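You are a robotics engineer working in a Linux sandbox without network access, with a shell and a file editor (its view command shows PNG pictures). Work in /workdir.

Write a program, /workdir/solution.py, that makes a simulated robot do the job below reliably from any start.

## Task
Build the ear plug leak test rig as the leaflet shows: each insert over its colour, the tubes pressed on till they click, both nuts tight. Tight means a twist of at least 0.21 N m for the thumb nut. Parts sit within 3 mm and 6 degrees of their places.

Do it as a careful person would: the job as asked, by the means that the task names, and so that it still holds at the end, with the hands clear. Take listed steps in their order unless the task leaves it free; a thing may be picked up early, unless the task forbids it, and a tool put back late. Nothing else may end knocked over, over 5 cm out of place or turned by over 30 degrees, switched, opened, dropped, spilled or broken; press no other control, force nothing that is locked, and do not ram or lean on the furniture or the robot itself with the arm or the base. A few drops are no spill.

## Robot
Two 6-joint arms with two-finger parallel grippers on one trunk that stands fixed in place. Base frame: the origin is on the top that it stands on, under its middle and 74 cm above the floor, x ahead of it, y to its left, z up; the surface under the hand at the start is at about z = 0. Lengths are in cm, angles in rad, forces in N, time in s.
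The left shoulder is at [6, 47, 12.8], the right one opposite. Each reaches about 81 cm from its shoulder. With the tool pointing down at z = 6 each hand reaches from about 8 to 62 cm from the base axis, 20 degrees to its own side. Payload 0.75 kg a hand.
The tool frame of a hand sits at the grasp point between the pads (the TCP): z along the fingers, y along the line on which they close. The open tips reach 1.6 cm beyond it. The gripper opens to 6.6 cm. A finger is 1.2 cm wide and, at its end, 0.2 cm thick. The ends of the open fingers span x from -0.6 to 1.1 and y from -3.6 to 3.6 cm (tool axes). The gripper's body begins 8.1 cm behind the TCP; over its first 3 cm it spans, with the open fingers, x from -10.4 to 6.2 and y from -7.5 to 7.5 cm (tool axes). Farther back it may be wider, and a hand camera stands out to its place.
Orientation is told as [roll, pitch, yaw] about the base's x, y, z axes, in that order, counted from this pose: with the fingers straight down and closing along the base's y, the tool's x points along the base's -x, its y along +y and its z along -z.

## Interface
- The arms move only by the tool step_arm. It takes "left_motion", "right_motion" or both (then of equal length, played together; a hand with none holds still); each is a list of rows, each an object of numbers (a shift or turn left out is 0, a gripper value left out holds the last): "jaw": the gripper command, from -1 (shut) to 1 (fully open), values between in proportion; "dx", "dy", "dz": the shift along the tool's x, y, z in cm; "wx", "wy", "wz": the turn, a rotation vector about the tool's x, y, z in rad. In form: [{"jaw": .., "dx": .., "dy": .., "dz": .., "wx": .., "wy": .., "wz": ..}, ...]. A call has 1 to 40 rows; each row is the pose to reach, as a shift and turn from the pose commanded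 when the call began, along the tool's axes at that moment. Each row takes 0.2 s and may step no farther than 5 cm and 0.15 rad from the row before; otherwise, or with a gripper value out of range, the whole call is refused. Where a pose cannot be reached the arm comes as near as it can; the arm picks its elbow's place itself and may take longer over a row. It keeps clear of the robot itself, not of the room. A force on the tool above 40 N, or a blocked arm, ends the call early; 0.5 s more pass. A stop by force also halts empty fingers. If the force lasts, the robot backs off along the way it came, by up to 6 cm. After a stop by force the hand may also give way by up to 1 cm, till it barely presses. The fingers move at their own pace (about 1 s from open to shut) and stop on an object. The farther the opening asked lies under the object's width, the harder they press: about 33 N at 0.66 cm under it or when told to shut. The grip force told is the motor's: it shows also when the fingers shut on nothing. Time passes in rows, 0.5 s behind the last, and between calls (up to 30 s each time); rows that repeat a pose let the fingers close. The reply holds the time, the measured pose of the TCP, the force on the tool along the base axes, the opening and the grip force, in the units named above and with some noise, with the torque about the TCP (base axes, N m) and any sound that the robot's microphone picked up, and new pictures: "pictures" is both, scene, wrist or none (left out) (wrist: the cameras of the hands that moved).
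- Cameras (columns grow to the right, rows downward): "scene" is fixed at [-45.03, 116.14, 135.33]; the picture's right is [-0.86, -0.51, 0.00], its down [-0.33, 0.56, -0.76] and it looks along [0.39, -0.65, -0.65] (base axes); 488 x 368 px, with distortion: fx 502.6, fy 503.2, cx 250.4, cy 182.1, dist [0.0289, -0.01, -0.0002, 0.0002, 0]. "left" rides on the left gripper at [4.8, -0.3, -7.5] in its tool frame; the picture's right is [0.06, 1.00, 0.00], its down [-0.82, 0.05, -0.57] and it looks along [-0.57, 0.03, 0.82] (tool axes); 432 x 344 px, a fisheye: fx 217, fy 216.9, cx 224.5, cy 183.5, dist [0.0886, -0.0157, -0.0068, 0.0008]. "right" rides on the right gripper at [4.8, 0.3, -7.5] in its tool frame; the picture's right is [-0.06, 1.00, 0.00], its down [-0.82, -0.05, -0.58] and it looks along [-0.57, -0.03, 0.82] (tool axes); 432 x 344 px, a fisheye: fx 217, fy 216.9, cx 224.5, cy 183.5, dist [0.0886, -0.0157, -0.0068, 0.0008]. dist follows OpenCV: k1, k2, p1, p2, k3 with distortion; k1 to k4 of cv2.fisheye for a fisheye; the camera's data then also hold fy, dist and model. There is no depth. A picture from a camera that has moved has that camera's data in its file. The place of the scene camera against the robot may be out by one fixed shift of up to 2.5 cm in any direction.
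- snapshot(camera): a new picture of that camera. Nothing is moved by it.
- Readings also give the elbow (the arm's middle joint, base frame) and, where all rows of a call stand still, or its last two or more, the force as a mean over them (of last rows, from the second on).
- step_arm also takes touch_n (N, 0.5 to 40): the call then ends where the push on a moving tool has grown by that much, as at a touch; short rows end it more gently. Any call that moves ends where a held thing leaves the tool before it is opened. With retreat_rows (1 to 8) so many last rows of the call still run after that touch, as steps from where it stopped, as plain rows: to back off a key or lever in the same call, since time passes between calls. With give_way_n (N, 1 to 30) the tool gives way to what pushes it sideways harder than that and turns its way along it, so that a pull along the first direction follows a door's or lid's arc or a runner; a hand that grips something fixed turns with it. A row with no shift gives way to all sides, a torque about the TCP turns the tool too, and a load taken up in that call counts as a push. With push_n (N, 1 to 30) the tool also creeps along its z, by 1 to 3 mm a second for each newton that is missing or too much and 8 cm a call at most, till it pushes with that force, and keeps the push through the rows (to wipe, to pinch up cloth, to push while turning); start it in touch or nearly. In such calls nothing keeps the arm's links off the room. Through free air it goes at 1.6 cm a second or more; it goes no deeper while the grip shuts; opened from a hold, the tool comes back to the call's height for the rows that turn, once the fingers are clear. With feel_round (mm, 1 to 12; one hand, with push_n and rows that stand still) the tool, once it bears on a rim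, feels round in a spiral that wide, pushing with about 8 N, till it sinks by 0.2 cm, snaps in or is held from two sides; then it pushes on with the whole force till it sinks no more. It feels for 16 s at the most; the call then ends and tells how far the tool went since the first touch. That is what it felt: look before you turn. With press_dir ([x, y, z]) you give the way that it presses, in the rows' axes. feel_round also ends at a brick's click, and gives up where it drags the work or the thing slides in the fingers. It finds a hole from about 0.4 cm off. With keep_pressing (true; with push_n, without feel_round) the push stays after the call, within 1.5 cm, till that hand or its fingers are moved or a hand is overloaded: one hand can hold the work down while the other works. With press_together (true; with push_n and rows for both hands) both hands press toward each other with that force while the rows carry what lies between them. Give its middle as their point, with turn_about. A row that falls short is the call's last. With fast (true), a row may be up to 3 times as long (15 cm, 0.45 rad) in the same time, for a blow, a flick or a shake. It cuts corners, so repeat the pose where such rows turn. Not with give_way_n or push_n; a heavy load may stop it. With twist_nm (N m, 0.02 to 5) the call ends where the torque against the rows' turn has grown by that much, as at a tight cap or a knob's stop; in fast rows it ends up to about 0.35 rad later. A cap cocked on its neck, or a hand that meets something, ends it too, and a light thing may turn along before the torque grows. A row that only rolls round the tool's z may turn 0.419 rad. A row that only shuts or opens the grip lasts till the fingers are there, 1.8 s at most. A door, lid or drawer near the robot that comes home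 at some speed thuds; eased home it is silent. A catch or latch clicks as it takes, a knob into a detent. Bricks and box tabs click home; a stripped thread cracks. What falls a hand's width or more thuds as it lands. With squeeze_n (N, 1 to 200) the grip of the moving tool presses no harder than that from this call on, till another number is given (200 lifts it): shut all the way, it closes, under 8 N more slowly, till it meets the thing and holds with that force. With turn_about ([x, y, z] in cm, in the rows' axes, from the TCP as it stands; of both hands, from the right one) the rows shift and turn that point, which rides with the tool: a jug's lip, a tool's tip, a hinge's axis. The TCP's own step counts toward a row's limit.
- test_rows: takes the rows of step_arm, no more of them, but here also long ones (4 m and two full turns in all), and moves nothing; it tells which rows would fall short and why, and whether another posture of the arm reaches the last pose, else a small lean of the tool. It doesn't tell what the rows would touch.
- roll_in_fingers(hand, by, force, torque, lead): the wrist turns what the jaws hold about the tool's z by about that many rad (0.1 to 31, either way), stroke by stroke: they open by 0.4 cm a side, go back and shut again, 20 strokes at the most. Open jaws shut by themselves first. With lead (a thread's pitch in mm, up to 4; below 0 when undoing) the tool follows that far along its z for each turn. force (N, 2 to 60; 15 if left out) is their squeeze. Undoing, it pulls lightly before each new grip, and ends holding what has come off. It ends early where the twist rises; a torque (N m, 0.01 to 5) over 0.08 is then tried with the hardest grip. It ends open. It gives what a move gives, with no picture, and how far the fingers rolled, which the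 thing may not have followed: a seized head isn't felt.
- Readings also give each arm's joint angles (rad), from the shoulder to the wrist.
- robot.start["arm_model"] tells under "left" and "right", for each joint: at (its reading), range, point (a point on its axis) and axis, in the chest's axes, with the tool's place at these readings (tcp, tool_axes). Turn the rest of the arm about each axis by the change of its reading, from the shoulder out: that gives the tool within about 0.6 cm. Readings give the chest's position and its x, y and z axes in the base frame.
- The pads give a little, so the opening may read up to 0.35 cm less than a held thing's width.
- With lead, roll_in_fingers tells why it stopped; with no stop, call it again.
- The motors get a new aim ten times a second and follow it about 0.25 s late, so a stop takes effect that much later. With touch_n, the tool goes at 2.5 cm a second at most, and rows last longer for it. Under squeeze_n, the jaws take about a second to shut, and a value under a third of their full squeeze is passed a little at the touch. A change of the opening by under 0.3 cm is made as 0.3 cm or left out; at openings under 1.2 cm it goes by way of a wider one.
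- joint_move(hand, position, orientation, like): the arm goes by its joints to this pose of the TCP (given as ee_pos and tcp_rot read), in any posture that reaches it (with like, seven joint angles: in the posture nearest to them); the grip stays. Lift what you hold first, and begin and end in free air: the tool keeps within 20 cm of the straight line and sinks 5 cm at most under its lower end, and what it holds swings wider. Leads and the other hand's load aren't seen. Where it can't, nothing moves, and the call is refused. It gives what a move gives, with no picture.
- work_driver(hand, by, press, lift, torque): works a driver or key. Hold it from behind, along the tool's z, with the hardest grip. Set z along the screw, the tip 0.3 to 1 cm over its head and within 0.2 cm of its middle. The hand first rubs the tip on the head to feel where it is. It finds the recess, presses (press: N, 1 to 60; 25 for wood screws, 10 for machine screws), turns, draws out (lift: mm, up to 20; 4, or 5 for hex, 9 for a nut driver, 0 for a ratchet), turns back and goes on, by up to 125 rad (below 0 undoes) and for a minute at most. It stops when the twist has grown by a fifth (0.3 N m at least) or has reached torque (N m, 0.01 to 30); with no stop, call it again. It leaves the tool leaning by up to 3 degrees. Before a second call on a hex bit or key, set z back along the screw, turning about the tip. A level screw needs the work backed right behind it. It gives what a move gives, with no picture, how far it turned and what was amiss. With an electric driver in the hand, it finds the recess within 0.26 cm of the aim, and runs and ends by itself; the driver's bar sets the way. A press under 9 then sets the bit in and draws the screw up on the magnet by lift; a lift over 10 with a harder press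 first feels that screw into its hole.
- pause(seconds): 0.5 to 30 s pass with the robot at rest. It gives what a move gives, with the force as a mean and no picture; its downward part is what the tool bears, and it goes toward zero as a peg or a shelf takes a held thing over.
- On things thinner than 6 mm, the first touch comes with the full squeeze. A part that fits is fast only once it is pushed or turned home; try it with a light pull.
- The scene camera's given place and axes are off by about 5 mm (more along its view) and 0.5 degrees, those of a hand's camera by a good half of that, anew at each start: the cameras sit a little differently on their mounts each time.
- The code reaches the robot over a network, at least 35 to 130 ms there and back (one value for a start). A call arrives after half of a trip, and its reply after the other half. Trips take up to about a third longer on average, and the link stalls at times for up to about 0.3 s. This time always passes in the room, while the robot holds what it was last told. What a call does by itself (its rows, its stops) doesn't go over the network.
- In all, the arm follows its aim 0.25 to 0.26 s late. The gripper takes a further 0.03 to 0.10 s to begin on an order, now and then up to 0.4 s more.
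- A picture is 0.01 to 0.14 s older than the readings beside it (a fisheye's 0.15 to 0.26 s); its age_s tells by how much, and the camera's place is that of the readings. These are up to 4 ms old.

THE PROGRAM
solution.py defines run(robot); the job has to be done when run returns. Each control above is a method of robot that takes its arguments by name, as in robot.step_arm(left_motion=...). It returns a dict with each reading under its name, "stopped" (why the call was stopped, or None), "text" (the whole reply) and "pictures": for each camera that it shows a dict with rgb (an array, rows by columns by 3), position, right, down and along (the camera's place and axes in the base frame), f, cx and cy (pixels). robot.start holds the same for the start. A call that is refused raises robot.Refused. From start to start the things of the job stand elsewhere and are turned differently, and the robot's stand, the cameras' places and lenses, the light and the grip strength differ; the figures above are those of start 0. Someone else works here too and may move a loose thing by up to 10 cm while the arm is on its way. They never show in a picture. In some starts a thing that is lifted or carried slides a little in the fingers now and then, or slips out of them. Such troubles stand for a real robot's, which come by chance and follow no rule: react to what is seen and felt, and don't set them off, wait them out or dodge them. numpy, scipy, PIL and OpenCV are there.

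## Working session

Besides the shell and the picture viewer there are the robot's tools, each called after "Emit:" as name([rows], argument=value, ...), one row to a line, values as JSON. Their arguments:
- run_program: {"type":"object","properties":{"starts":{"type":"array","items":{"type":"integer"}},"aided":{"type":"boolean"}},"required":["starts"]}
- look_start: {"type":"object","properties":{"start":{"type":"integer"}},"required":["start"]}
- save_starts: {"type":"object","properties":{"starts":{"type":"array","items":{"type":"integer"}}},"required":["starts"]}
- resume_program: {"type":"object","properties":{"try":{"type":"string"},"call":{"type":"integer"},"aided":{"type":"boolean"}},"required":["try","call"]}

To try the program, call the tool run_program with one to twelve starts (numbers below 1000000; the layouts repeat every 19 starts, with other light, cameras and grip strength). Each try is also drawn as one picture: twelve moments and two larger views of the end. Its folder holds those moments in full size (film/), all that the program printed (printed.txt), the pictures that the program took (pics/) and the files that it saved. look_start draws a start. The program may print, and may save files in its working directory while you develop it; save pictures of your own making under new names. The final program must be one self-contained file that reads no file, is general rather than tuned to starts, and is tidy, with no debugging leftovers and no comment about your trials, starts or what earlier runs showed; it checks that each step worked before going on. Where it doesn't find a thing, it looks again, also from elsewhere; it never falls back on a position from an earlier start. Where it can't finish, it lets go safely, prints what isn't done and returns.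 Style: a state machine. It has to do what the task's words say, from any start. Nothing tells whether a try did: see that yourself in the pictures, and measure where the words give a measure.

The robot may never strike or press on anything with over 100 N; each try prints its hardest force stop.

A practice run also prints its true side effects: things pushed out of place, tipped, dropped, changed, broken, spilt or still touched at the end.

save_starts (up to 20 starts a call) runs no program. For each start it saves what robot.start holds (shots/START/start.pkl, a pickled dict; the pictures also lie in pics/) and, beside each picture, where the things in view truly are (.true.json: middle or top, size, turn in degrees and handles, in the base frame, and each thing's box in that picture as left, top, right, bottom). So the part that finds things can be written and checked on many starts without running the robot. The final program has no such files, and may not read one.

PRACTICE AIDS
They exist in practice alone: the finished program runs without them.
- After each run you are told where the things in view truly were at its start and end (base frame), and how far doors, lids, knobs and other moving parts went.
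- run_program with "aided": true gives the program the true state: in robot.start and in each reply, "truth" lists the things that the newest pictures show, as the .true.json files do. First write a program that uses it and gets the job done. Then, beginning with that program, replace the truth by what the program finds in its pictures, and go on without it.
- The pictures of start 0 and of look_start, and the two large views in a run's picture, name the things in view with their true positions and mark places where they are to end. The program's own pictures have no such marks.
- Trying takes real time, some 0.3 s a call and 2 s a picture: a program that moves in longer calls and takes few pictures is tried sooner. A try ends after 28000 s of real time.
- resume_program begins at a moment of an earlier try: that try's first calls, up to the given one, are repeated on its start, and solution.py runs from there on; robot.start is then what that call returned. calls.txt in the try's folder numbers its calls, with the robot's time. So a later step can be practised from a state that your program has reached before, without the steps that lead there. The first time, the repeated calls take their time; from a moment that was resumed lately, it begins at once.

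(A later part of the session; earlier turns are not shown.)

```bash
cd /workdir && cat src/60_motion.py src/70_planning.py
```

```text
# ------------------------------------------------------------------------------------ motion

FRICTION_SLACK = np.array([3, 15, 8, 3, 5, 3]) * 1e-3  # by how much each moving joint trails its command
FULL_OPENING = 6.6


class Arm(Kinematics):
    """Moves one arm along joint paths and makes up for its friction and sag."""

    def __init__(self, name, link):
        super().__init__(name)
        self.link = link
        self.aim = self.joints                       # the readings that the last move was to reach
        self.command = self.nominal_tool(self.aim)   # the pose that the robot was last told
        self.sag = np.zeros(6)                       # command minus reading, at rest
        self.lead = np.zeros(6)                      # the friction's share of the present command
        self.adrift = True                           # the robot has changed its command by itself

    @property
    def joints(self):
        return self.read_joints(self.link.readings)

    def read(self, name):
        return np.array(self.link.readings[f"{self.name}_{name}"])

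    def send(self, commands, jaw=None, picture=False, **options):
        """Plays one row for each set of joint commands; gives the last reply."""
        for first in range(0, len(commands), 40):
            poses = [self.nominal_tool(joints) for joints in commands[first:first + 40]]
            rows = [dict(zip(("wx", "wy", "wz", "dx", "dy", "dz"), untwist(inv(self.command) @ pose).tolist()))
                    for pose in poses]
            if jaw is not None:
                rows = [dict(row, jaw=float(jaw)) for row in rows]
            if picture and first + 40 >= len(commands):
                options["pictures"] = "wrist"
            reply = self.link.call("step_arm", **{self.name + "_motion": rows}, **options)
            self.command = poses[-1]
            if reply["stopped"] or "out of reach" in reply["text"]:
                self.lose_track()
                break
        return reply

    def lose_track(self):
        self.aim = self.joints
        self.command = self.nominal_tool(self.aim)
        self.adrift = True

    def anchor(self):
        """In free air: tells the robot the present command as an absolute pose."""
        if self.adrift:
            self.aim = self.joints
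            self.lead = np.zeros(6)
            self.command = self.nominal_tool(self.aim + self.sag)
            attitude = Rotation.from_matrix((self.command @ inv(DOWN))[:3, :3]).as_euler("xyz")
            self.link.call("joint_move", hand=self.name, position=self.command[:3, 3].tolist(),
                           orientation=attitude.tolist(), like=self.read("joint angles").tolist())
            self.adrift = False

    def follow(self, path, learn=True, **options):
        """Takes the readings through the path, one row for each entry."""
        start = self.joints
        wanted = np.clip(75 * np.diff(np.vstack([start, path]), axis=0), -FRICTION_SLACK, FRICTION_SLACK)
        ramp = int(3 * abs((wanted[0] - self.lead) / FRICTION_SLACK).max())
        commands = []
        for joints, lead in zip([start] * ramp + list(path), [wanted[0]] * ramp + list(wanted)):
            self.lead = self.lead + np.clip(lead - self.lead, -FRICTION_SLACK / 3, FRICTION_SLACK / 3)
            commands.append(joints + self.sag + self.lead)
        self.aim = path[-1]
        reply = self.send(commands + commands[-1:] * options.get("picture", False), **options)
        if learn and not self.adrift:
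            self.sag = np.clip(self.sag + 0.6 * (self.aim - self.joints), -0.035, 0.035)
        return reply

    def pace(self, fine, step, **options):
        """Follows a finely given joint path at step cm a row, easing in and out."""
        poses = [self.nominal_tool(joints) for joints in fine]
        moves = np.array([untwist(inv(a) @ b) for a, b in zip(poses, poses[1:])])
        way = np.r_[0, np.cumsum(np.maximum(norm(moves[:, 3:]), 32 * norm(moves[:, :3])))]
        for count in itertools.count(1):
            rows = np.arange(count)
            steps = np.minimum(step, np.minimum(0.3 * 2.0 ** rows, 0.12 * 2.0 ** rows[::-1]))
            if steps.sum() >= way[-1]:
                break
        marks = np.cumsum(steps) * way[-1] / steps.sum()
        return self.follow(np.array([np.interp(marks, way, column) for column in fine.T]).T, **options)

    def glide(self, waypoints, step=3.0, **options):
        """Goes by the joints through the waypoints, in free air."""
        self.anchor()
        corners = np.vstack([self.joints, waypoints])
        legs = [np.linspace(a, b, 13)[:-1] for a, b in zip(corners, corners[1:])]
        return self.pace(np.vstack(legs + [corners[-1]]), step, **options)

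    def straight(self, pose, step, **options):
        """Takes the tool along a straight line to the pose."""
        start = self.tool(self.joints)
        gap = untwist(inv(start) @ pose)
        fine = [self.joints_for(start @ twist(share * gap), margin=-0.02) for share in np.linspace(0, 1, 21)]
        if any(joints is None for joints in fine):
            raise Setback("a straight move is out of reach")
        return self.pace(np.array(fine), step, **options)

    def rest(self, rows=4, **options):
        """Stands still, with the command in the middle of the friction's range."""
        leads = np.linspace(self.lead, 0, 5)[np.minimum(np.arange(1, rows + 1), 4)]
        self.lead = leads[-1]
        return self.send(list(self.aim + self.sag + leads), **options)

    def set_opening(self, opening, rows=6, **options):
        return self.rest(rows, jaw=np.clip(2 * opening / FULL_OPENING - 1, -1, 1), **options)


class Setback(Exception):
    """A step did not work; the state machine decides how to go on."""


class Link:
    """The connection to the robot, with its latest readings."""

    def __init__(self, robot):
        self.robot, self.readings = robot, dict(robot.start)

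    def call(self, name, **arguments):
        reply = getattr(self.robot, name)(**arguments)
        self.readings.update(reply)
        return reply


# ---------------------------------------------------------------------------------- planning

FINGERTIP = np.array([0.15, 0.0, 1.7])  # the middle of the fingers' ends, in the tool's frame
WIDTH = {"tray": 4.4, "deck": 5.0, "bar": 4.0, "insert": 3.8, "tube": 3.0, "nut": 2.9}
FREE_AIR = 1.5  # the clearance that fast moves keep
LIFT = 5.5      # how high a part is lifted off the table


def grip_at(x, z, tilt, back=0.0):
    """The tool in a part's frame, closing along its y, with a point back from the fingertips at (x, z)."""
    return shift(x=x, z=z) @ turn(y=tilt) @ DOWN @ shift(*(0, 0, back) - FINGERTIP)


def make_grips():
    """The ways to hold each part, with a cost for each."""
    grips = {}
    for kind, tips in (("tray", 1.0), ("deck", 0.15), ("bar", 0.15)):
        grips[kind] = [(abs(tilt) + 0.25 * abs(x), grip_at(x, tips + 0.55 * abs(np.sin(tilt)), tilt))
                       for tilt in np.radians([-40, -30, -20, -14, -7, 0, 10, 20, 30]) for x in (-1.5, -0.75, 0, 0.75, 1.5)]
    grips["insert"] = [(1.5 * abs(tilt), grip_at(0, 1.9 + 0.3 * abs(tilt), tilt, 0.55))
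                       for tilt in np.radians([-40, -25, -12, 0, 12, 25, 40])]
    grips["tube"] = [(0.5 * abs(tilt), grip_at(0, height, tilt, 1.15 if abs(tilt) > 1.2 else 1.25))
                     for tilt, height in zip(np.radians([-90, -58, -45, -33, 33, 45, 58, 90]), [4, 5, 5.5, 6, 6, 5.5, 5, 4])]
    grips["nut"] = [(0.0, shift(z=0.2 + FINGERTIP[2]) @ DOWN)]
    grips["nut"] += [(1 + abs(tilt), grip_at(0, 0.75 + 0.4 * abs(tilt), tilt, 0.55)) for tilt in (-0.6, -0.3, 0.3, 0.6)]
    return grips


GRIPS = make_grips()
ROUND = [turn(z=angle) for angle in np.arange(24) * np.pi / 12]
SYMMETRIES = {"tray": ROUND[::12], "deck": ROUND[::12], "bar": ROUND[::12], "insert": ROUND, "nut": ROUND,
              "tube": ROUND + [shift(z=8.0) @ turn(y=np.pi) @ spin for spin in ROUND]}
# What belongs to the robot and stands on the table: the trunk and the feet of the arms.
FIXTURES = [(Shape().rod(0, 4.9, 0, 8.0).rod(-1.5, 4.5, 8.0, 60.0), np.eye(4))]
FIXTURES += [(Shape().rod(0, 10.5, 0, 2.0).rod(0, 7.0, 2.0, 17.0), shift(6.0, y)) for y in (-47.0, 47.0)]


@dataclass
class Station:
    """A place where the tool takes or leaves a part, and the upright way to it from free air."""
    arm: Arm
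    grip: np.ndarray      # the tool in the part's frame
    symmetry: np.ndarray  # the turn of the part's frame that the grip is counted in
    height: float
    top: np.ndarray       # the joints at the top of the way
    cost: float

    def tool(self, pose):
        return pose @ self.symmetry @ self.grip


class Space:
    """The distance to the nearest obstacle on a grid, and ways for the arms through it."""

    LOW, HIGH, STEP, CAP = np.array([-24.0, -62.0, -1.0]), np.array([68.0, 62.0, 62.0]), 0.5, 7.0

    def __init__(self, bodies):
        self.field = np.full(np.rint((self.HIGH - self.LOW) / self.STEP).astype(int), self.CAP, np.float32)
        for shape, pose in FIXTURES + [(body.shape, body.pose) for body in bodies]:
            extent = apply(pose, shape.skin)
            first = np.maximum((extent.min(0) - self.CAP - 2 - self.LOW) / self.STEP, 0).astype(int)
            last = np.minimum((extent.max(0) + self.CAP + 2 - self.LOW) / self.STEP, self.field.shape).astype(int)
            window = tuple(slice(a, max(a, b)) for a, b in zip(first, last))
            cells = np.moveaxis(np.mgrid[window], 0, -1)
            gaps = shape.distance(apply(inv(pose), self.LOW + self.STEP * cells.reshape(-1, 3)))
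            self.field[window] = np.minimum(self.field[window], gaps.reshape(cells.shape[:3]))

    def gap(self, points):
        index = np.moveaxis((points - self.LOW) / self.STEP, -1, 0)
        return np.minimum(map_coordinates(self.field, index, order=1, mode="nearest"),
                          np.minimum(self.HIGH[0] - points[..., 0], self.HIGH[1] - abs(points[..., 1])))

    def clearance(self, arm, joints, opening, load=None, over_table=True):
        """The least gap round the hand, the forearm and a load (points in the tool's frame)."""
        links = arm.true_links(joints)
        hand, tips = apply(links[-1], HAND_SKIN), apply(links[-1], fingers(opening).reshape(-1, 3))
        forearm = np.linspace(links[2, :3, 3], links[3, :3, 3], 8)
        low = np.vstack([hand, tips] + ([] if load is None else [apply(links[-1], load)]))
        table = (low if over_table else hand)[:, 2].min()
        return min(self.gap(low).min(), np.minimum(self.gap(forearm), forearm[:, 2]).min() - 3.2, table)

    def station(self, arm, kind, pose, grip, symmetry, rise, least=0.3):
        """The station for this grip on a part at the pose, or None. The part has to rise by rise at least."""
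        tool = pose @ symmetry @ grip
        opening = min(WIDTH[kind] + 1.6, FULL_OPENING)
        if tool[2, 2] > -0.45 or abs(tool[2, 1]) > 0.1 or apply(tool, fingers(opening))[..., 2].min() < 0.1:
            return None
        load, tightest, strain = apply(inv(symmetry @ grip), SHAPES[kind].skin), self.CAP, 0
        for height in np.r_[0, np.arange(1.0, rise, 1.5), np.arange(rise, 24, 1.5)]:
            joints = arm.joints_for(shift(z=height) @ tool)
            if joints is None:
                return None
            tightest = min(tightest, self.clearance(arm, joints, opening, over_table=False))
            if tightest < least:
                return None
            strain = max(strain, 0.75 - joints[2], 0.5 - joints[4], (abs(joints[[3, 5]]) - (1.3, 2.5)).max())
            if height >= rise and self.clearance(arm, joints, opening, load) >= FREE_AIR:
                cost = 1.0 / min(tightest, 2.5) + 2 * strain + 0.02 * height + 0.1 * abs(joints[5]) + 0.1 * abs(joints[3])
                return Station(arm, grip, symmetry, height, joints, cost)
        return None

    def best_station(self, arm, kind, pose, grip, rise):
        stations = (self.station(arm, kind, pose, grip, symmetry, rise) for symmetry in SYMMETRIES[kind])
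        return min(filter(None, stations), key=lambda station: station.cost, default=None)

    def stations(self, arms, kind, pose, rise, grips):
        """The best station for each arm and grip that has one."""
        found = {}
        for arm, (cost, grip) in itertools.product(arms, grips):
            station = self.best_station(arm, kind, pose, grip, rise)
            if station:
                station.cost += cost / 2
                found[arm, id(grip)] = station
        return found

    @staticmethod
    def direct(picks, drops):
        """The cheapest pair of stations with the same arm and grip: (cost, pick, drop)."""
        pairs = [(pick.cost + drops[key].cost, pick, drops[key]) for key, pick in picks.items() if key in drops]
        return min(pairs, key=lambda pair: pair[0], default=(np.inf, None, None))

    def relay(self, kind, picks, drops):
        """A spot on the table from which the part can go on to the rig: (pick, drop at the spot, its pose there)."""
        if not picks or not drops:
            raise Setback("no grip reaches the part" if drops else "no grip reaches its place")
        rest, length, width = RESTING[kind]
        ends = [sorted(stations.values(), key=lambda station: station.cost)[:4] for stations in (picks, drops)]
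        spots = []
        for x, y, yaw in itertools.product(range(8, 46, 2), range(-30, 31, 2), np.arange(1 if length == width else 8) * np.pi / 8):
            pose = shift(x, y) @ turn(z=yaw) @ rest
            room = self.gap(apply(pose, SHAPES[kind].skin[::3])).min()
            strain = sum(min(max(norm(station.arm.shoulder[:2] - (x, y)) - 42, 0) for station in end) for end in ends)
            if room > 1.2:
                spots.append((12 / min(room, 6) + 0.2 * strain + 0.02 * abs(x - 20), pose))
        best = (np.inf,)
        for tried, (_, pose) in enumerate(sorted(spots, key=lambda spot: spot[0])[:150]):
            legs = [min(((station.cost + other.cost, station, other) for station in end
                         if (other := self.best_station(station.arm, kind, pose, station.grip, LIFT))),
                        key=lambda leg: leg[0], default=None) for end in ends]
            if all(legs) and legs[0][0] + legs[1][0] < best[0]:
                best = (legs[0][0] + legs[1][0], legs[0][1], legs[0][2], pose)
            if tried > 12 and best[0] < np.inf:
                break
        if best[0] == np.inf:
            raise Setback("there is no spot to pass the part on")
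        return best[1:]

    def passable(self, arm, start, goal, opening, load, margin):
        reach = abs(goal - start) @ (60, 60, 50, 25, 27, 13) + 1e-6
        share = 0.0
        while share < 1:
            spare = self.clearance(arm, start + share * (goal - start), opening, load) - margin
            if spare < 0:
                return False
            share += (1.5 * spare + 1.0) / reach
        return True

    def route(self, arm, start, goal, opening, load=None):
        """Joint waypoints from start to goal, by a road map whose legs are checked as they are needed."""
        ends = [min(FREE_AIR - 0.2, 0.8 * self.clearance(arm, joints, opening, load) - 0.1) for joints in (start, goal)]
        nodes, rng, checked = [start, goal], np.random.default_rng(0), {}
        for size in (2, 30, 90):
            for _ in range(40 * size):
                if len(nodes) >= size:
                    break
                share = rng.choice([0, 1, rng.random()])
                near = arm.tool(start + share * (goal - start) + rng.normal(size=6) * 0.004 * size * rng.random())
                offset = rng.normal(size=3) * (0.2 * size * rng.random(), 0.2 * size * rng.random(), 0)
                joints = arm.joints_for(shift(*offset + (0, 0, rng.uniform(0, max(28 - near[2, 3], 3)))) @ near)
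                if joints is not None and self.clearance(arm, joints, opening, load) > FREE_AIR + 0.5:
                    nodes.append(joints)
            scaled = np.array(nodes) * (45, 45, 35, 15, 15, 6)
            lengths = norm(scaled[:, None] - scaled) + 3.0
            while True:
                for leg, free in checked.items():
                    lengths[leg] = lengths[leg[::-1]] = lengths[leg] if free else np.inf
                before = dijkstra(lengths, indices=1, return_predecessors=True)[1]
                if before[0] < 0:
                    break
                way = [0]
                while way[-1] != 1:
                    way.append(before[way[-1]])
                for a, b in zip(way, way[1:]):
                    if (a, b) not in checked:
                        margin = min([FREE_AIR] + [ends[k] for k in (a, b) if k < 2])
                        checked[a, b] = self.passable(arm, nodes[a], nodes[b], opening, load, margin)
                    if not checked[a, b]:
                        break
                else:
                    return [nodes[k] for k in way[1:]]
        raise Setback("there is no free way for the arm")
```

```bash
cd /workdir && cat src/80_builder.py dev/build.py dev/dbg.py dev/harness.py dev/e3.py dev/load.py
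```

```text
# ------------------------------------------------------------------------------------ the job

@dataclass
class Step:
    """One part's way into the rig."""
    kind: str
    tone: str
    seat: np.ndarray  # its pose on the base
    depth: float      # how far above that it first meets the rig

    def __str__(self):
        return f"{self.tone} insert" if self.kind == "insert" else f"{self.kind} at x = {self.seat[0, 3]:.1f}"


STEPS = [Step("tray", "grey", shift(z=BASE_TOP), 0.5), Step("deck", "grey", shift(z=5.6), POST_TOP - 5.6)]
STEPS += [Step("insert", colour, shift(x=x, z=5.6), 1.0) for colour, x in LABELS.items()]
STEPS += [Step("tube", "grey", shift(x=x, z=7.8), 2.2) for x in LABELS.values()]
STEPS += [Step("bar", "grey", shift(z=15.8), POST_TOP - 15.8)]
STEPS += [Step("nut", "brass", shift(x=x, z=POST_TOP - 0.2), 0.2) for x in POSTS]
# Tool poses of the left arm from which its camera sees the table: position, yaw, pitch.
SURVEY = [((36, 32, 27), 0.0, -0.15), ((18, 28, 27), -0.2, -0.3), ((17, 9, 27), -0.5, -0.15), ((22, 7, 27), 0.1, 0.35),
          ((31, 9, 27), -0.3, 0.0), ((31, 13, 26), -1.5, 0.3), ((39, 17, 27), -2.2, 0.2), ((44, 20, 28), -0.7, 0.1)]
PARKING = ((30, 44, 28), 0.0, 0.0)


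def mirrored(arm, position, yaw, pitch):
    return pointing_down(np.multiply(position, (1, arm.side, 1)), yaw * arm.side, pitch)


class Builder:
    """The state machine. Each state is a method that gives the next state."""

    def __init__(self, robot):
        self.link = Link(robot)
        self.arms = [Arm(name, self.link) for name in ("left", "right")]
        self.world = World(self.arms)
        self.todo = list(STEPS)
        self.table_colour = self.space = None
        self.part = self.pick = self.drop = None  # the part at hand, and where it is taken and left
        self.spot = None                          # its place on the table, if it goes there first
        self.grip = None                          # the tool in the part's frame, while it is held

    @property
    def step(self):
        return self.todo[0]

    @property
    def arm(self):
        return self.pick.arm

    def load(self):
        return None if self.grip is None else apply(inv(self.grip), self.part.shape.skin)

    # -- moving and looking

    def travel(self, arm, goal):
        opening = arm.read("gripper_width")
        reply = arm.glide(self.space.route(arm, arm.joints, goal, opening, self.load()))
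        if reply["stopped"]:
            raise Setback("stopped on the way: " + reply["stopped"])

    def park(self, arm):
        goal = arm.joints_for(mirrored(arm, *PARKING))
        if abs(arm.joints - goal).max() > 0.15:
            self.travel(arm, goal)

    def take_view(self, arm):
        view = View(arm, arm.rest(5, picture=True))
        if self.table_colour is not None:
            view.classify(self.table_colour)
        return view

    def look(self, arm):
        """Takes a picture, measures what the hand holds and checks the table. Gives the things it showed."""
        self.view = view = self.take_view(arm)
        if self.grip is not None:
            self.measure_grip(view)
        return self.world.update(view)

    def measure_grip(self, view):
        to_camera = inv(view.arm.mount())
        sigma = (0.03, 0.1, 0.04, 0.3, 0.08, 0.3)
        fitter = Fitter(view, self.part.shape, self.part.tone, to_camera @ inv(self.grip), to_camera @ shift(z=1.0), sigma)
        fit = fitter.run()
        if not fit.good():
            raise Setback("the part does not show in the hand")
        self.grip = inv(view.arm.mount() @ fit.pose)
        view.loads = [(self.part.shape, fit.pose)]

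    def vantage(self, arm, near):
        """Joints close to the pose from which the camera sees much of the base past the load."""
        options = []
        for radius, lift in itertools.product((0, 4, 8), (0, 4)):
            for offset in ring(radius, 8 if radius else 1):
                joints = arm.joints_for(shift(*offset + (0, 0, lift)) @ near)
                if joints is not None and self.space.clearance(arm, joints, WIDTH[self.part.kind], self.load()) >= FREE_AIR:
                    fitter = self.world.fitter(self.view, self.world.base, camera=arm.tool(joints) @ arm.mount())
                    options.append((min(len(fitter.edges(fitter.guess)[0]), 220) - 6 * (radius + lift), joints))
        return max(options, key=lambda option: option[0])[1] if options else None

    # -- states

    def survey(self):
        views = []
        for arm in self.arms:
            x, y, _ = arm.tool(arm.joints)[:3, 3]
            if abs(y) < 20:
                arm.glide([arm.joints_for(pointing_down((x - 2, y + 3 * arm.side, 26)))])
            arm.glide([arm.joints_for(mirrored(arm, *PARKING))], jaw=1)
        for arm in self.arms:
            for pose in SURVEY:
                arm.glide([arm.joints_for(mirrored(arm, *pose))])
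                views.append(self.take_view(arm))
            arm.glide([arm.joints_for(mirrored(arm, *PARKING))])
        self.table_colour = np.median(np.vstack([view.colour[:140][view.clear[:140]][::7] for view in views]), axis=0)
        for view in views:
            view.classify(self.table_colour)
        self.world.find_base(views)
        self.world.resight(views)
        self.world.detect(views, INVENTORY)
        for arm in self.arms:
            arm.mount_doubt = 8
        for view in views:
            view.clear = view.clear_of_fingers()
        self.world.resight(views)
        return self.plan

    def plan(self):
        step, world = self.step, self.world
        seat = world.base.pose @ step.seat
        parts = [body for body in world.bodies if (body.kind, body.tone) == (step.kind, step.tone) and body.seat is None]
        if not parts:
            raise Setback("the part is not in sight")
        plans = []
        for part in parts:
            space = Space([body for body in world.bodies if body is not part])
            picks = space.stations(self.arms, step.kind, part.pose, LIFT, GRIPS[step.kind])
            grips = GRIPS[step.kind][:1] if step.kind == "nut" else GRIPS[step.kind]
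            drops = space.stations(self.arms, step.kind, seat, step.depth + 1.0, grips)
            plans.append((space.direct(picks, drops), part, space, picks, drops))
        (cost, self.pick, self.drop), self.part, self.space, picks, drops = min(plans, key=lambda plan: plan[0][0])
        self.spot = None
        if self.pick is None:
            self.pick, self.drop, self.spot = self.space.relay(step.kind, picks, drops)
        return self.approach

    def approach(self):
        for arm in self.arms:
            if arm is not self.arm:
                self.park(arm)
        before = self.part.pose
        self.travel(self.arm, self.pick.top)
        self.arm.set_opening(FULL_OPENING, 3)
        shown = self.look(self.arm)
        if self.part not in shown or norm(untwist(inv(before) @ self.part.pose)[3:]) > 0.6:
            raise Setback("the part is not where it was")
        return self.grasp

    def grasp(self):
        arm, kind = self.arm, self.part.kind
        tool = self.pick.tool(self.part.pose)
        arm.straight(shift(z=self.pick.height) @ tool, 1.0, jaw=min(2 * (WIDTH[kind] + 1.6) / FULL_OPENING - 1, 1))
        for height in (3.0, 1.0, 0.35, 0.0):
            arm.straight(shift(z=height) @ tool, 0.5)
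        arm.set_opening(0, 8)
        if abs(arm.read("gripper_width") - WIDTH[kind] + 0.15) > 0.45:
            raise Setback("the fingers did not close on the part")
        self.world.remove(self.part)
        self.grip = inv(self.part.pose) @ arm.tool(arm.joints)
        arm.straight(shift(z=self.pick.height) @ tool, 1.0)
        self.look(arm)
        return self.carry

    def goal(self):
        """The tool's pose with the part in its next place."""
        place = self.world.base.pose @ self.step.seat if self.spot is None else self.spot
        return place @ self.drop.symmetry @ inv(self.pick.symmetry) @ self.grip

    def carry(self):
        arm = self.arm
        if self.spot is None:
            joints = self.vantage(arm, arm.tool(self.drop.top))
            if joints is not None:
                self.travel(arm, joints)
                self.world.forget(self.world.base)
                self.look(arm)
        joints = arm.joints_for(shift(z=self.drop.height) @ self.goal(), margin=0)
        self.travel(arm, self.drop.top if joints is None else joints)
        self.look(arm)
        return self.seat

    def seat(self):
        arm, goal = self.arm, self.goal()
        depth = self.step.depth if self.spot is None else 0
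        for height in (1.0, 0.6, 0.3):
            arm.straight(shift(z=depth + height) @ goal, 0.8 if height == 1 else 0.2)
        for height in spread(-0.1, depth + 0.3, 0.5 if depth < 4 else 1.0)[-2::-1]:
            arm.straight(shift(z=height) @ goal, 0.2, learn=False)
            if arm.tool(arm.joints)[2, 3] - goal[2, 3] > height + 0.45:
                raise Setback("the part is blocked")
        return self.release

    def release(self):
        arm, goal = self.arm, self.goal()
        arm.aim = arm.joints
        arm.set_opening(min(WIDTH[self.part.kind] + 1.6, FULL_OPENING))
        self.part.pose = goal @ inv(self.grip)
        self.part.seat = inv(self.world.base.pose) @ self.part.pose if self.spot is None else None
        self.world.bodies.append(self.part)
        self.grip = None
        arm.straight(shift(z=self.drop.height) @ goal, 0.8)
        self.look(arm)
        if self.spot is None:
            self.todo.pop(0)
        self.space = Space(self.world.bodies)
        return self.plan if self.todo else None


import sys,glob
src=''.join(open(f).read() for f in sorted(glob.glob('/workdir/src/[0-9]*.py'))).rstrip('\n')+'\n'
if len(sys.argv)>1: src+='\n\n'+open('/workdir/dev/harness.py').read()+''.join(open(f).read() for f in sys.argv[1:])
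open('/workdir/solution.py','w').write(src)
print(src.count('\n'),'lines')
def overlay(b,view,name,extra=(),k=2):
    o=cv2.resize(view.lens['rgb'][...,::-1],None,fx=k,fy=k,interpolation=cv2.INTER_CUBIC);C=inv(view.camera())
    items=[(x.shape,C@x.pose,(0,0,255)) for x in b.world.bodies]+[(s,p,(255,0,255)) for s,p in list(view.loads)+list(extra)]
    for i,(s,p,col) in enumerate(items):
        f=Fitter(view,s,'grey',p,p,np.ones(6),[(a,c) for j,(a,c,_) in enumerate(items) if j!=i])
        for u in f.edges(p)[2]: cv2.circle(o,tuple((((u+.5)*k-.5)*16).astype(int)),10,col,-1,cv2.LINE_AA,4)
    cv2.putText(o,name,(4,16),0,0.6,(0,255,255),1);cv2.imwrite(name+'.jpg',o)
class Debug(Builder):
    verbose=True
    def __init__(s,robot):
        s.spy=Spy(robot);super().__init__(s.spy);s.t0=time.time()
        for a in s.arms:
            def wrap(a,old):
                def straight(pose,step,**k):
                    r=old(pose,step,**k);M=a.tool(a.joints)
                    if s.verbose or r['stopped']: print('   #%d z %.2f err'%(s.n(),pose[2,3]),(M-pose)[:3,3]*10,'F',a.read('force'),'w',a.read('gripper_width'),*extra(r))
                    return r
                return straight
            a.straight=wrap(a,a.straight)
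    def n(s): return len(s.spy.log)-1
    def look(s,arm):
        g=s.grip;P=s.world.base.pose if s.world.base else None;old=list(s.world.bodies)
        try: shown=super().look(arm)
        finally: overlay(s,s.view,'v%03d'%s.n())
        d=untwist(inv(P)@s.world.base.pose)
        print('   #%d look'%s.n(),''.join(x.kind[0] for x in shown),'base d %.2f %.2f %.2f'%(d[3]*10,d[4]*10,np.degrees(d[2])),*(['grip d',untwist(g@inv(s.grip))*np.r_[[57.3]*3,[10]*3]] if g is not None else []),*['GONE '+str(x) for x in old if x not in s.world.bodies])
        return shown
def drive(b,state,stop=lambda b,st:False):
    try:
        while state and not stop(b,state):
            print('#%d t%.0f/%.0f %s %s'%(b.n(),b.link.readings['time'],time.time()-b.t0,state.__name__,b.step if b.todo else ''),flush=True)
            st=state;state=state()
            if st.__name__=='plan': print('   ',b.arm.name,b.part.centre,'cost %.1f %.1f'%(b.pick.cost,b.drop.cost),'tilt %.0f'%np.degrees(np.arctan2(-b.pick.grip[0,2],-b.pick.grip[2,2])),'h',b.pick.height,b.drop.height,'' if b.spot is None else b.spot[:2,3])
    except Exception: print(traceback.format_exc()[-900:])
    finally: b.spy.save()
import pickle,time,traceback
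np.set_printoptions(precision=2,suppress=True,linewidth=190)
class Spy:
    def __init__(s,robot): s.robot=robot;s.start=robot.start;s.Refused=robot.Refused;s.log=[('start',{},robot.start)]
    def __getattr__(s,name):
        def f(**k):
            r=getattr(s.robot,name)(**k);s.log.append((name,k,r));return r
        return f
    def save(s): pickle.dump(s.log,open('log.pkl','wb'))
def extra(r): return [l for l in r['text'].split('\n') if not l.startswith(('time','left_','right_','chest','left joints','right joints'))]
def run(robot):
    b=Debug(robot);drive(b,b.survey,lambda b,st:len(b.todo)<9)
import pickle,glob,json,sys,time,os
os.environ.setdefault('OMP_NUM_THREADS','1')
import numpy as np
np.set_printoptions(precision=3,suppress=True,linewidth=190)
for _f in sorted(glob.glob('/workdir/src/[0-9]*.py')): exec(compile(open(_f).read(),_f,'exec'))
def truth(s):
    seen={}
    for c in ['scene','left','right']:
        for t in json.load(open(f'/workdir/shots/{s%19}/pics/000_{c}.true.json'))['things']: seen[(t['name'],tuple(t['centre']))]=t
    return list(seen.values())
def tile(ims,out,cols=4):
    ims=list(ims)
    while len(ims)%cols: ims.append(np.zeros_like(ims[0]))
    cv2.imwrite(out,np.vstack([np.hstack(ims[i:i+cols]) for i in range(0,len(ims),cols)]))
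PAL=np.array([[60,100,140],[200,200,200],[255,0,0],[0,200,0],[0,80,255],[0,255,255],[255,255,0]],np.uint8)
```

```bash
cd /workdir; cat runs/011_start19/printed.txt; ls runs/011_start19 runs/011_start19/film; cat dev/mont.py dev/t5.py
```

```text
#0 t0/0 survey tray at x = 0.0
#38 t112/90 plan tray at x = 0.0
    left [17.93  3.46  1.3 ] cost 0.6 1.5 tilt -14 h 5.5 10.5 
#38 t112/91 approach tray at x = 0.0
   #41 look bti base d 0.04 0.09 0.00
#41 t141/109 grasp tray at x = 0.0
   #42 z 8.32 err [ 0.36  0.96 -4.2 ] F [ 1.2 -5.7 -0.9] w 6.0
   #43 z 5.82 err [-1.02  0.66  0.63] F [ 0.8 -0.8  3.1] w 6.0
   #44 z 3.82 err [ 1.4  -1.22  1.02] F [ 0.  -2.2  1.7] w 6.0
   #45 z 3.17 err [-0.8   0.11  0.17] F [ 1.8 -1.3  2.9] w 6.0
   #46 z 2.82 err [ 0.46  0.5  -0.8 ] F [-0.4 -0.2  2.7] w 6.0
   #48 z 8.32 err [ 0.77  1.86 -3.69] F [ 0.1  0.5 -4.6] w 4.22
   #49 look bi base d 0.06 0.05 0.00 grip d [-0.75 -0.2  -0.06 -0.96  0.33  0.25]
#49 t160/126 carry tray at x = 0.0
   #51 look blt base d -0.09 0.05 -0.15 grip d [-0.43  0.46 -0.09 -0.44 -0.2   0.16]
   #53 look ltti base d -0.00 0.06 -0.02 grip d [ 0.18  0.13  0.01 -0.01  0.09 -0.08]
#53 t175/143 seat tray at x = 0.0
   #54 z 5.82 err [-0.82 -1.21 -0.36] F [ 0.6 -1.3  1.8] w 4.22
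   #55 z 5.42 err [ 1.17  1.55 -0.37] F [ 1.  -2.4  2.6] w 4.22
   #56 z 5.12 err [-0.09 -0.12  0.72] F [ 2.6 -1.3  1.4] w 4.22
   #57 z 4.67 err [-0.62  0.19  0.73] F [ 1.3 -1.7  1.8] w 4.22
   #58 z 4.22 err [ 1.01 -0.25  2.26] F [-5.6 11.1  4.6] w 4.22
#58 t190/158 release tray at x = 0.0
   #60 z 14.82 err [-0.82  0.21 -5.14] F [-0.5  0.8 -3.7] w 6.04
   #61 look blttii base d 0.23 0.04 0.16
#61 t198/165 plan deck at x = 0.0
    left [35.05 15.98  0.5 ] cost 2.1 1.6 tilt -14 h 5.5 15.9 
#61 t198/166 approach deck at x = 0.0
   #64 look bdin base d 0.04 -0.16 -0.01
#64 t209/175 grasp deck at x = 0.0
   #65 z 7.47 err [ 0.32 -0.48  3.28] F [-4.2  5.8 -1.5] w 6.61
   #66 z 4.97 err [1.13 0.01 2.46] F [ 0.8 -1.2  1.9] w 6.61
   #67 z 2.97 err [-0.99 -0.79  1.37] F [ 1.9 -1.2  2.3] w 6.61
   #68 z 2.32 err [ 1.38  1.15 -0.08] F [ 0.4 -0.9  2.2] w 6.61
   #69 z 1.97 err [-0.47 -0.98 -0.33] F [0.7 0.3 1.7] w 6.61
   #71 z 7.47 err [ 0.28  1.44 -5.77] F [-0.2  0.3 -5.1] w 4.94
   #72 look bi base d -0.01 -0.10 0.01 grip d [-0.1  -0.48 -0.09 -0.74 -0.02  0.21]
#72 t228/193 carry deck at x = 0.0
   #74 look l base d 0.00 0.00 0.00 grip d [-0.4   0.25  0.15 -0.7  -0.21  0.67]
   #76 look ltti base d 0.00 0.00 0.00 grip d [ 0.48 -0.29 -0.13  0.5   0.16 -0.58]
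#76 t243/211 seat deck at x = 0.0
   #77 z 21.94 err [ 2.45 -1.2  -7.35] F [  6.6 -12.4   3.4] w 4.94
   #78 z 21.54 err [ 0.96 -0.44 -3.62] F [  7.8 -12.1   3.6] w 4.94
   #79 z 21.24 err [-1.1  -0.2  -2.47] F [  6.8 -11.7   2.6] w 4.94
   #80 z 20.26 err [0.77 0.46 3.02] F [  4.8 -10.7   2.4] w 4.94
   #81 z 19.27 err [-0.18 -0.94  0.71] F [  6.  -10.3   1.4] w 4.94
   #82 z 18.29 err [ 0.97  0.07 -0.47] F [  6.7 -11.4   1.8] w 4.94
   #83 z 17.30 err [ 0.53 -0.46  3.45] F [ 5.  -8.7  1.9] w 4.94
   #84 z 16.31 err [-0.01 -0.59  0.93] F [ 5.  -9.1  1.9] w 4.94
   #85 z 15.33 err [ 0.13 -0.32  2.78] F [ 2.1 -4.9  1.2] w 4.94
   #86 z 14.34 err [-0.06  0.12  4.11] F [ 2.1 -3.6  2.1] w 4.94
   #87 z 13.36 err [ 0.83 -0.38  5.01] F [ 1.9 -3.6  1.1] w 4.94
Traceback (most recent call last):
  File "solution.py", line 1338, in drive
    st=state;state=state()
                   ~~~~~^^
  File "solution.py", line 1278, in seat
    raise Setback("the part is blocked")
<run_path>.Setback: the part is blocked

runs/011_start19:
calls.txt
film
film.png
log.pkl
pics
printed.txt
solution.py
v041.jpg
v049.jpg
v051.jpg
v053.jpg
v061.jpg
v064.jpg
v072.jpg
v074.jpg
v076.jpg

runs/011_start19/film:
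00_0s.png
01_19s.png
02_36s.png
03_47s.png
04_66s.png
05_83s.png
06_99s.png
07_138s.png
08_166s.png
09_190s.png
10_236s.png
11_275s.png
import sys,cv2,numpy as np
def mont(files,out,cols=3,scale=1.0,rot=False):
    ims=[]
    for f in files:
        im=cv2.imread(f) if isinstance(f,str) else f
        if rot: im=im[::-1,::-1].copy()
        im=cv2.resize(im,(int(432*scale),int(344*scale)),interpolation=cv2.INTER_CUBIC)
        if isinstance(f,str): cv2.putText(im,f.split('/')[-1][:-4],(3,12),0,0.4,(0,255,255),1)
        ims.append(im)
    while len(ims)%cols: ims.append(np.zeros_like(ims[0]))
    cv2.imwrite(out,np.vstack([np.hstack(ims[i:i+cols]) for i in range(0,len(ims),cols)]))
if __name__=='__main__':
    mont(sys.argv[4:],sys.argv[1],int(sys.argv[2]),float(sys.argv[3]))
exec(open('/workdir/dev/load.py').read())
class L: readings=pickle.load(open('/workdir/shots/0/start.pkl','rb'))
arms=[Arm(h,L) for h in('left','right')]
def world(s):
    B=[]
    for t in truth(s):
        k={'plate':'deck'}.get(t['name'].split()[-1],t['name'].split()[-1]);P=shift(*t['centre'][:2])
        if k in('base','deck','bar','tray','insert','nut'): B.append(Body(k,'grey',P@turn(z=np.radians(t['yaw']))))
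        if k=='tube': B.append(Body(k,'grey',P@turn(z=np.radians(t['yaw']+TY))@LYING_TUBE))
        if k=='leaflet': B.append(Body(k,'grey',P@turn(z=np.radians(t['yaw']))@shift(y=-5.65)@LEANING_LEAFLET))
    if not any(b.kind=='leaflet' for b in B):
        LF=pickle.load(open('/workdir/dev/leaflets.pkl','rb'))
        if s in LF: return B+[Body('leaflet','grey',LF[s])]
        x=max(b.centre[0] for b in B if b.kind in('base','tube','nut','insert') and abs(b.centre[1])<20)
        B.append(Body('leaflet','grey',shift(max(53.1,min(60.4,x+15)),-4)@turn(z=-np.pi/2)@shift(y=-5.65)@LEANING_LEAFLET))
    return B
TY=90
SEATS=[('tray',shift(z=1.6),2.0),('deck',shift(z=5.6),14.6)]+[('insert',shift(x=x,z=5.6),2.5) for x in LABELS.values()]+[('tube',shift(x=x,z=7.8),3.5) for x in LABELS.values()]+[('bar',shift(z=15.8),4.4)]+[('nut',shift(x=x,z=18.8),1.2) for x in POSTS]
if __name__=='__main__':
  for s in map(int,sys.argv[1:]):
    B=world(s);base=[b for b in B if b.kind=='base'][0];out=[];t0=time.time()
    for kind,seat,rise in SEATS:
        c=[b for b in B if b.kind==kind and b.seat is None]
        if not c: out.append(kind+'?');continue
        b=c[0];sp=Space([x for x in B if x is not b]);res=[]
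        for a in arms:
            best=None;pk=pl=False
            for cost,g in (GRIPS[kind][:1] if kind=='nut' else GRIPS[kind]):
                p=sp.best_station(a,kind,b.pose,g,5.5);q=sp.best_station(a,kind,base.pose@seat,g,rise);pk|=bool(p);pl|=bool(q)
                if p and q and(best is None or cost+p.cost+q.cost<best[0]): best=(cost+p.cost+q.cost,p,q)
            res.append((best,pk,pl))
        ok=[r[0] for r in res if r[0]]
        if ok:
            c,p,q=min(ok,key=lambda r:r[0]);ld=apply(inv(p.grip),b.shape.skin)
            try: n=len(sp.route(p.arm,p.top,q.top,WIDTH[kind],ld))
            except Setback: n='X'
            out.append('%s:%s%.1f/%d/%s'%(kind[:3],p.arm.name[0],c,np.degrees(np.arctan2(-p.grip[0,2],-p.grip[2,2])),n))
        else: out.append('%s:[%s]'%(kind[:3].upper(),' '.join(h+'p'*r[1]+'s'*r[2] for h,r in zip('lr',res))))
        b.pose=base.pose@seat;b.seat=seat
    print(s,'%.0fs'%(time.time()-t0),' '.join(out),flush=True)
```

View /workdir/start0/pics/000_scene.png

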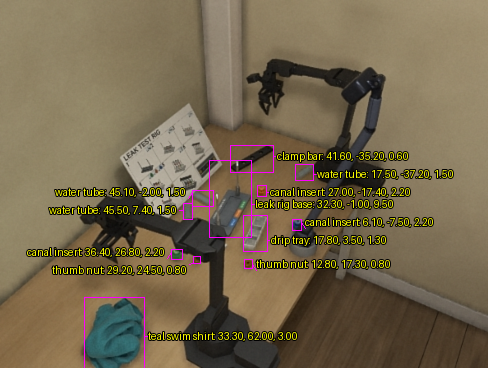

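```bash
cd /workdir && python dev/mont.py dev/m.png 3 1.5 runs/011_start19/v0*.jpg
```

```text
(no output)
```

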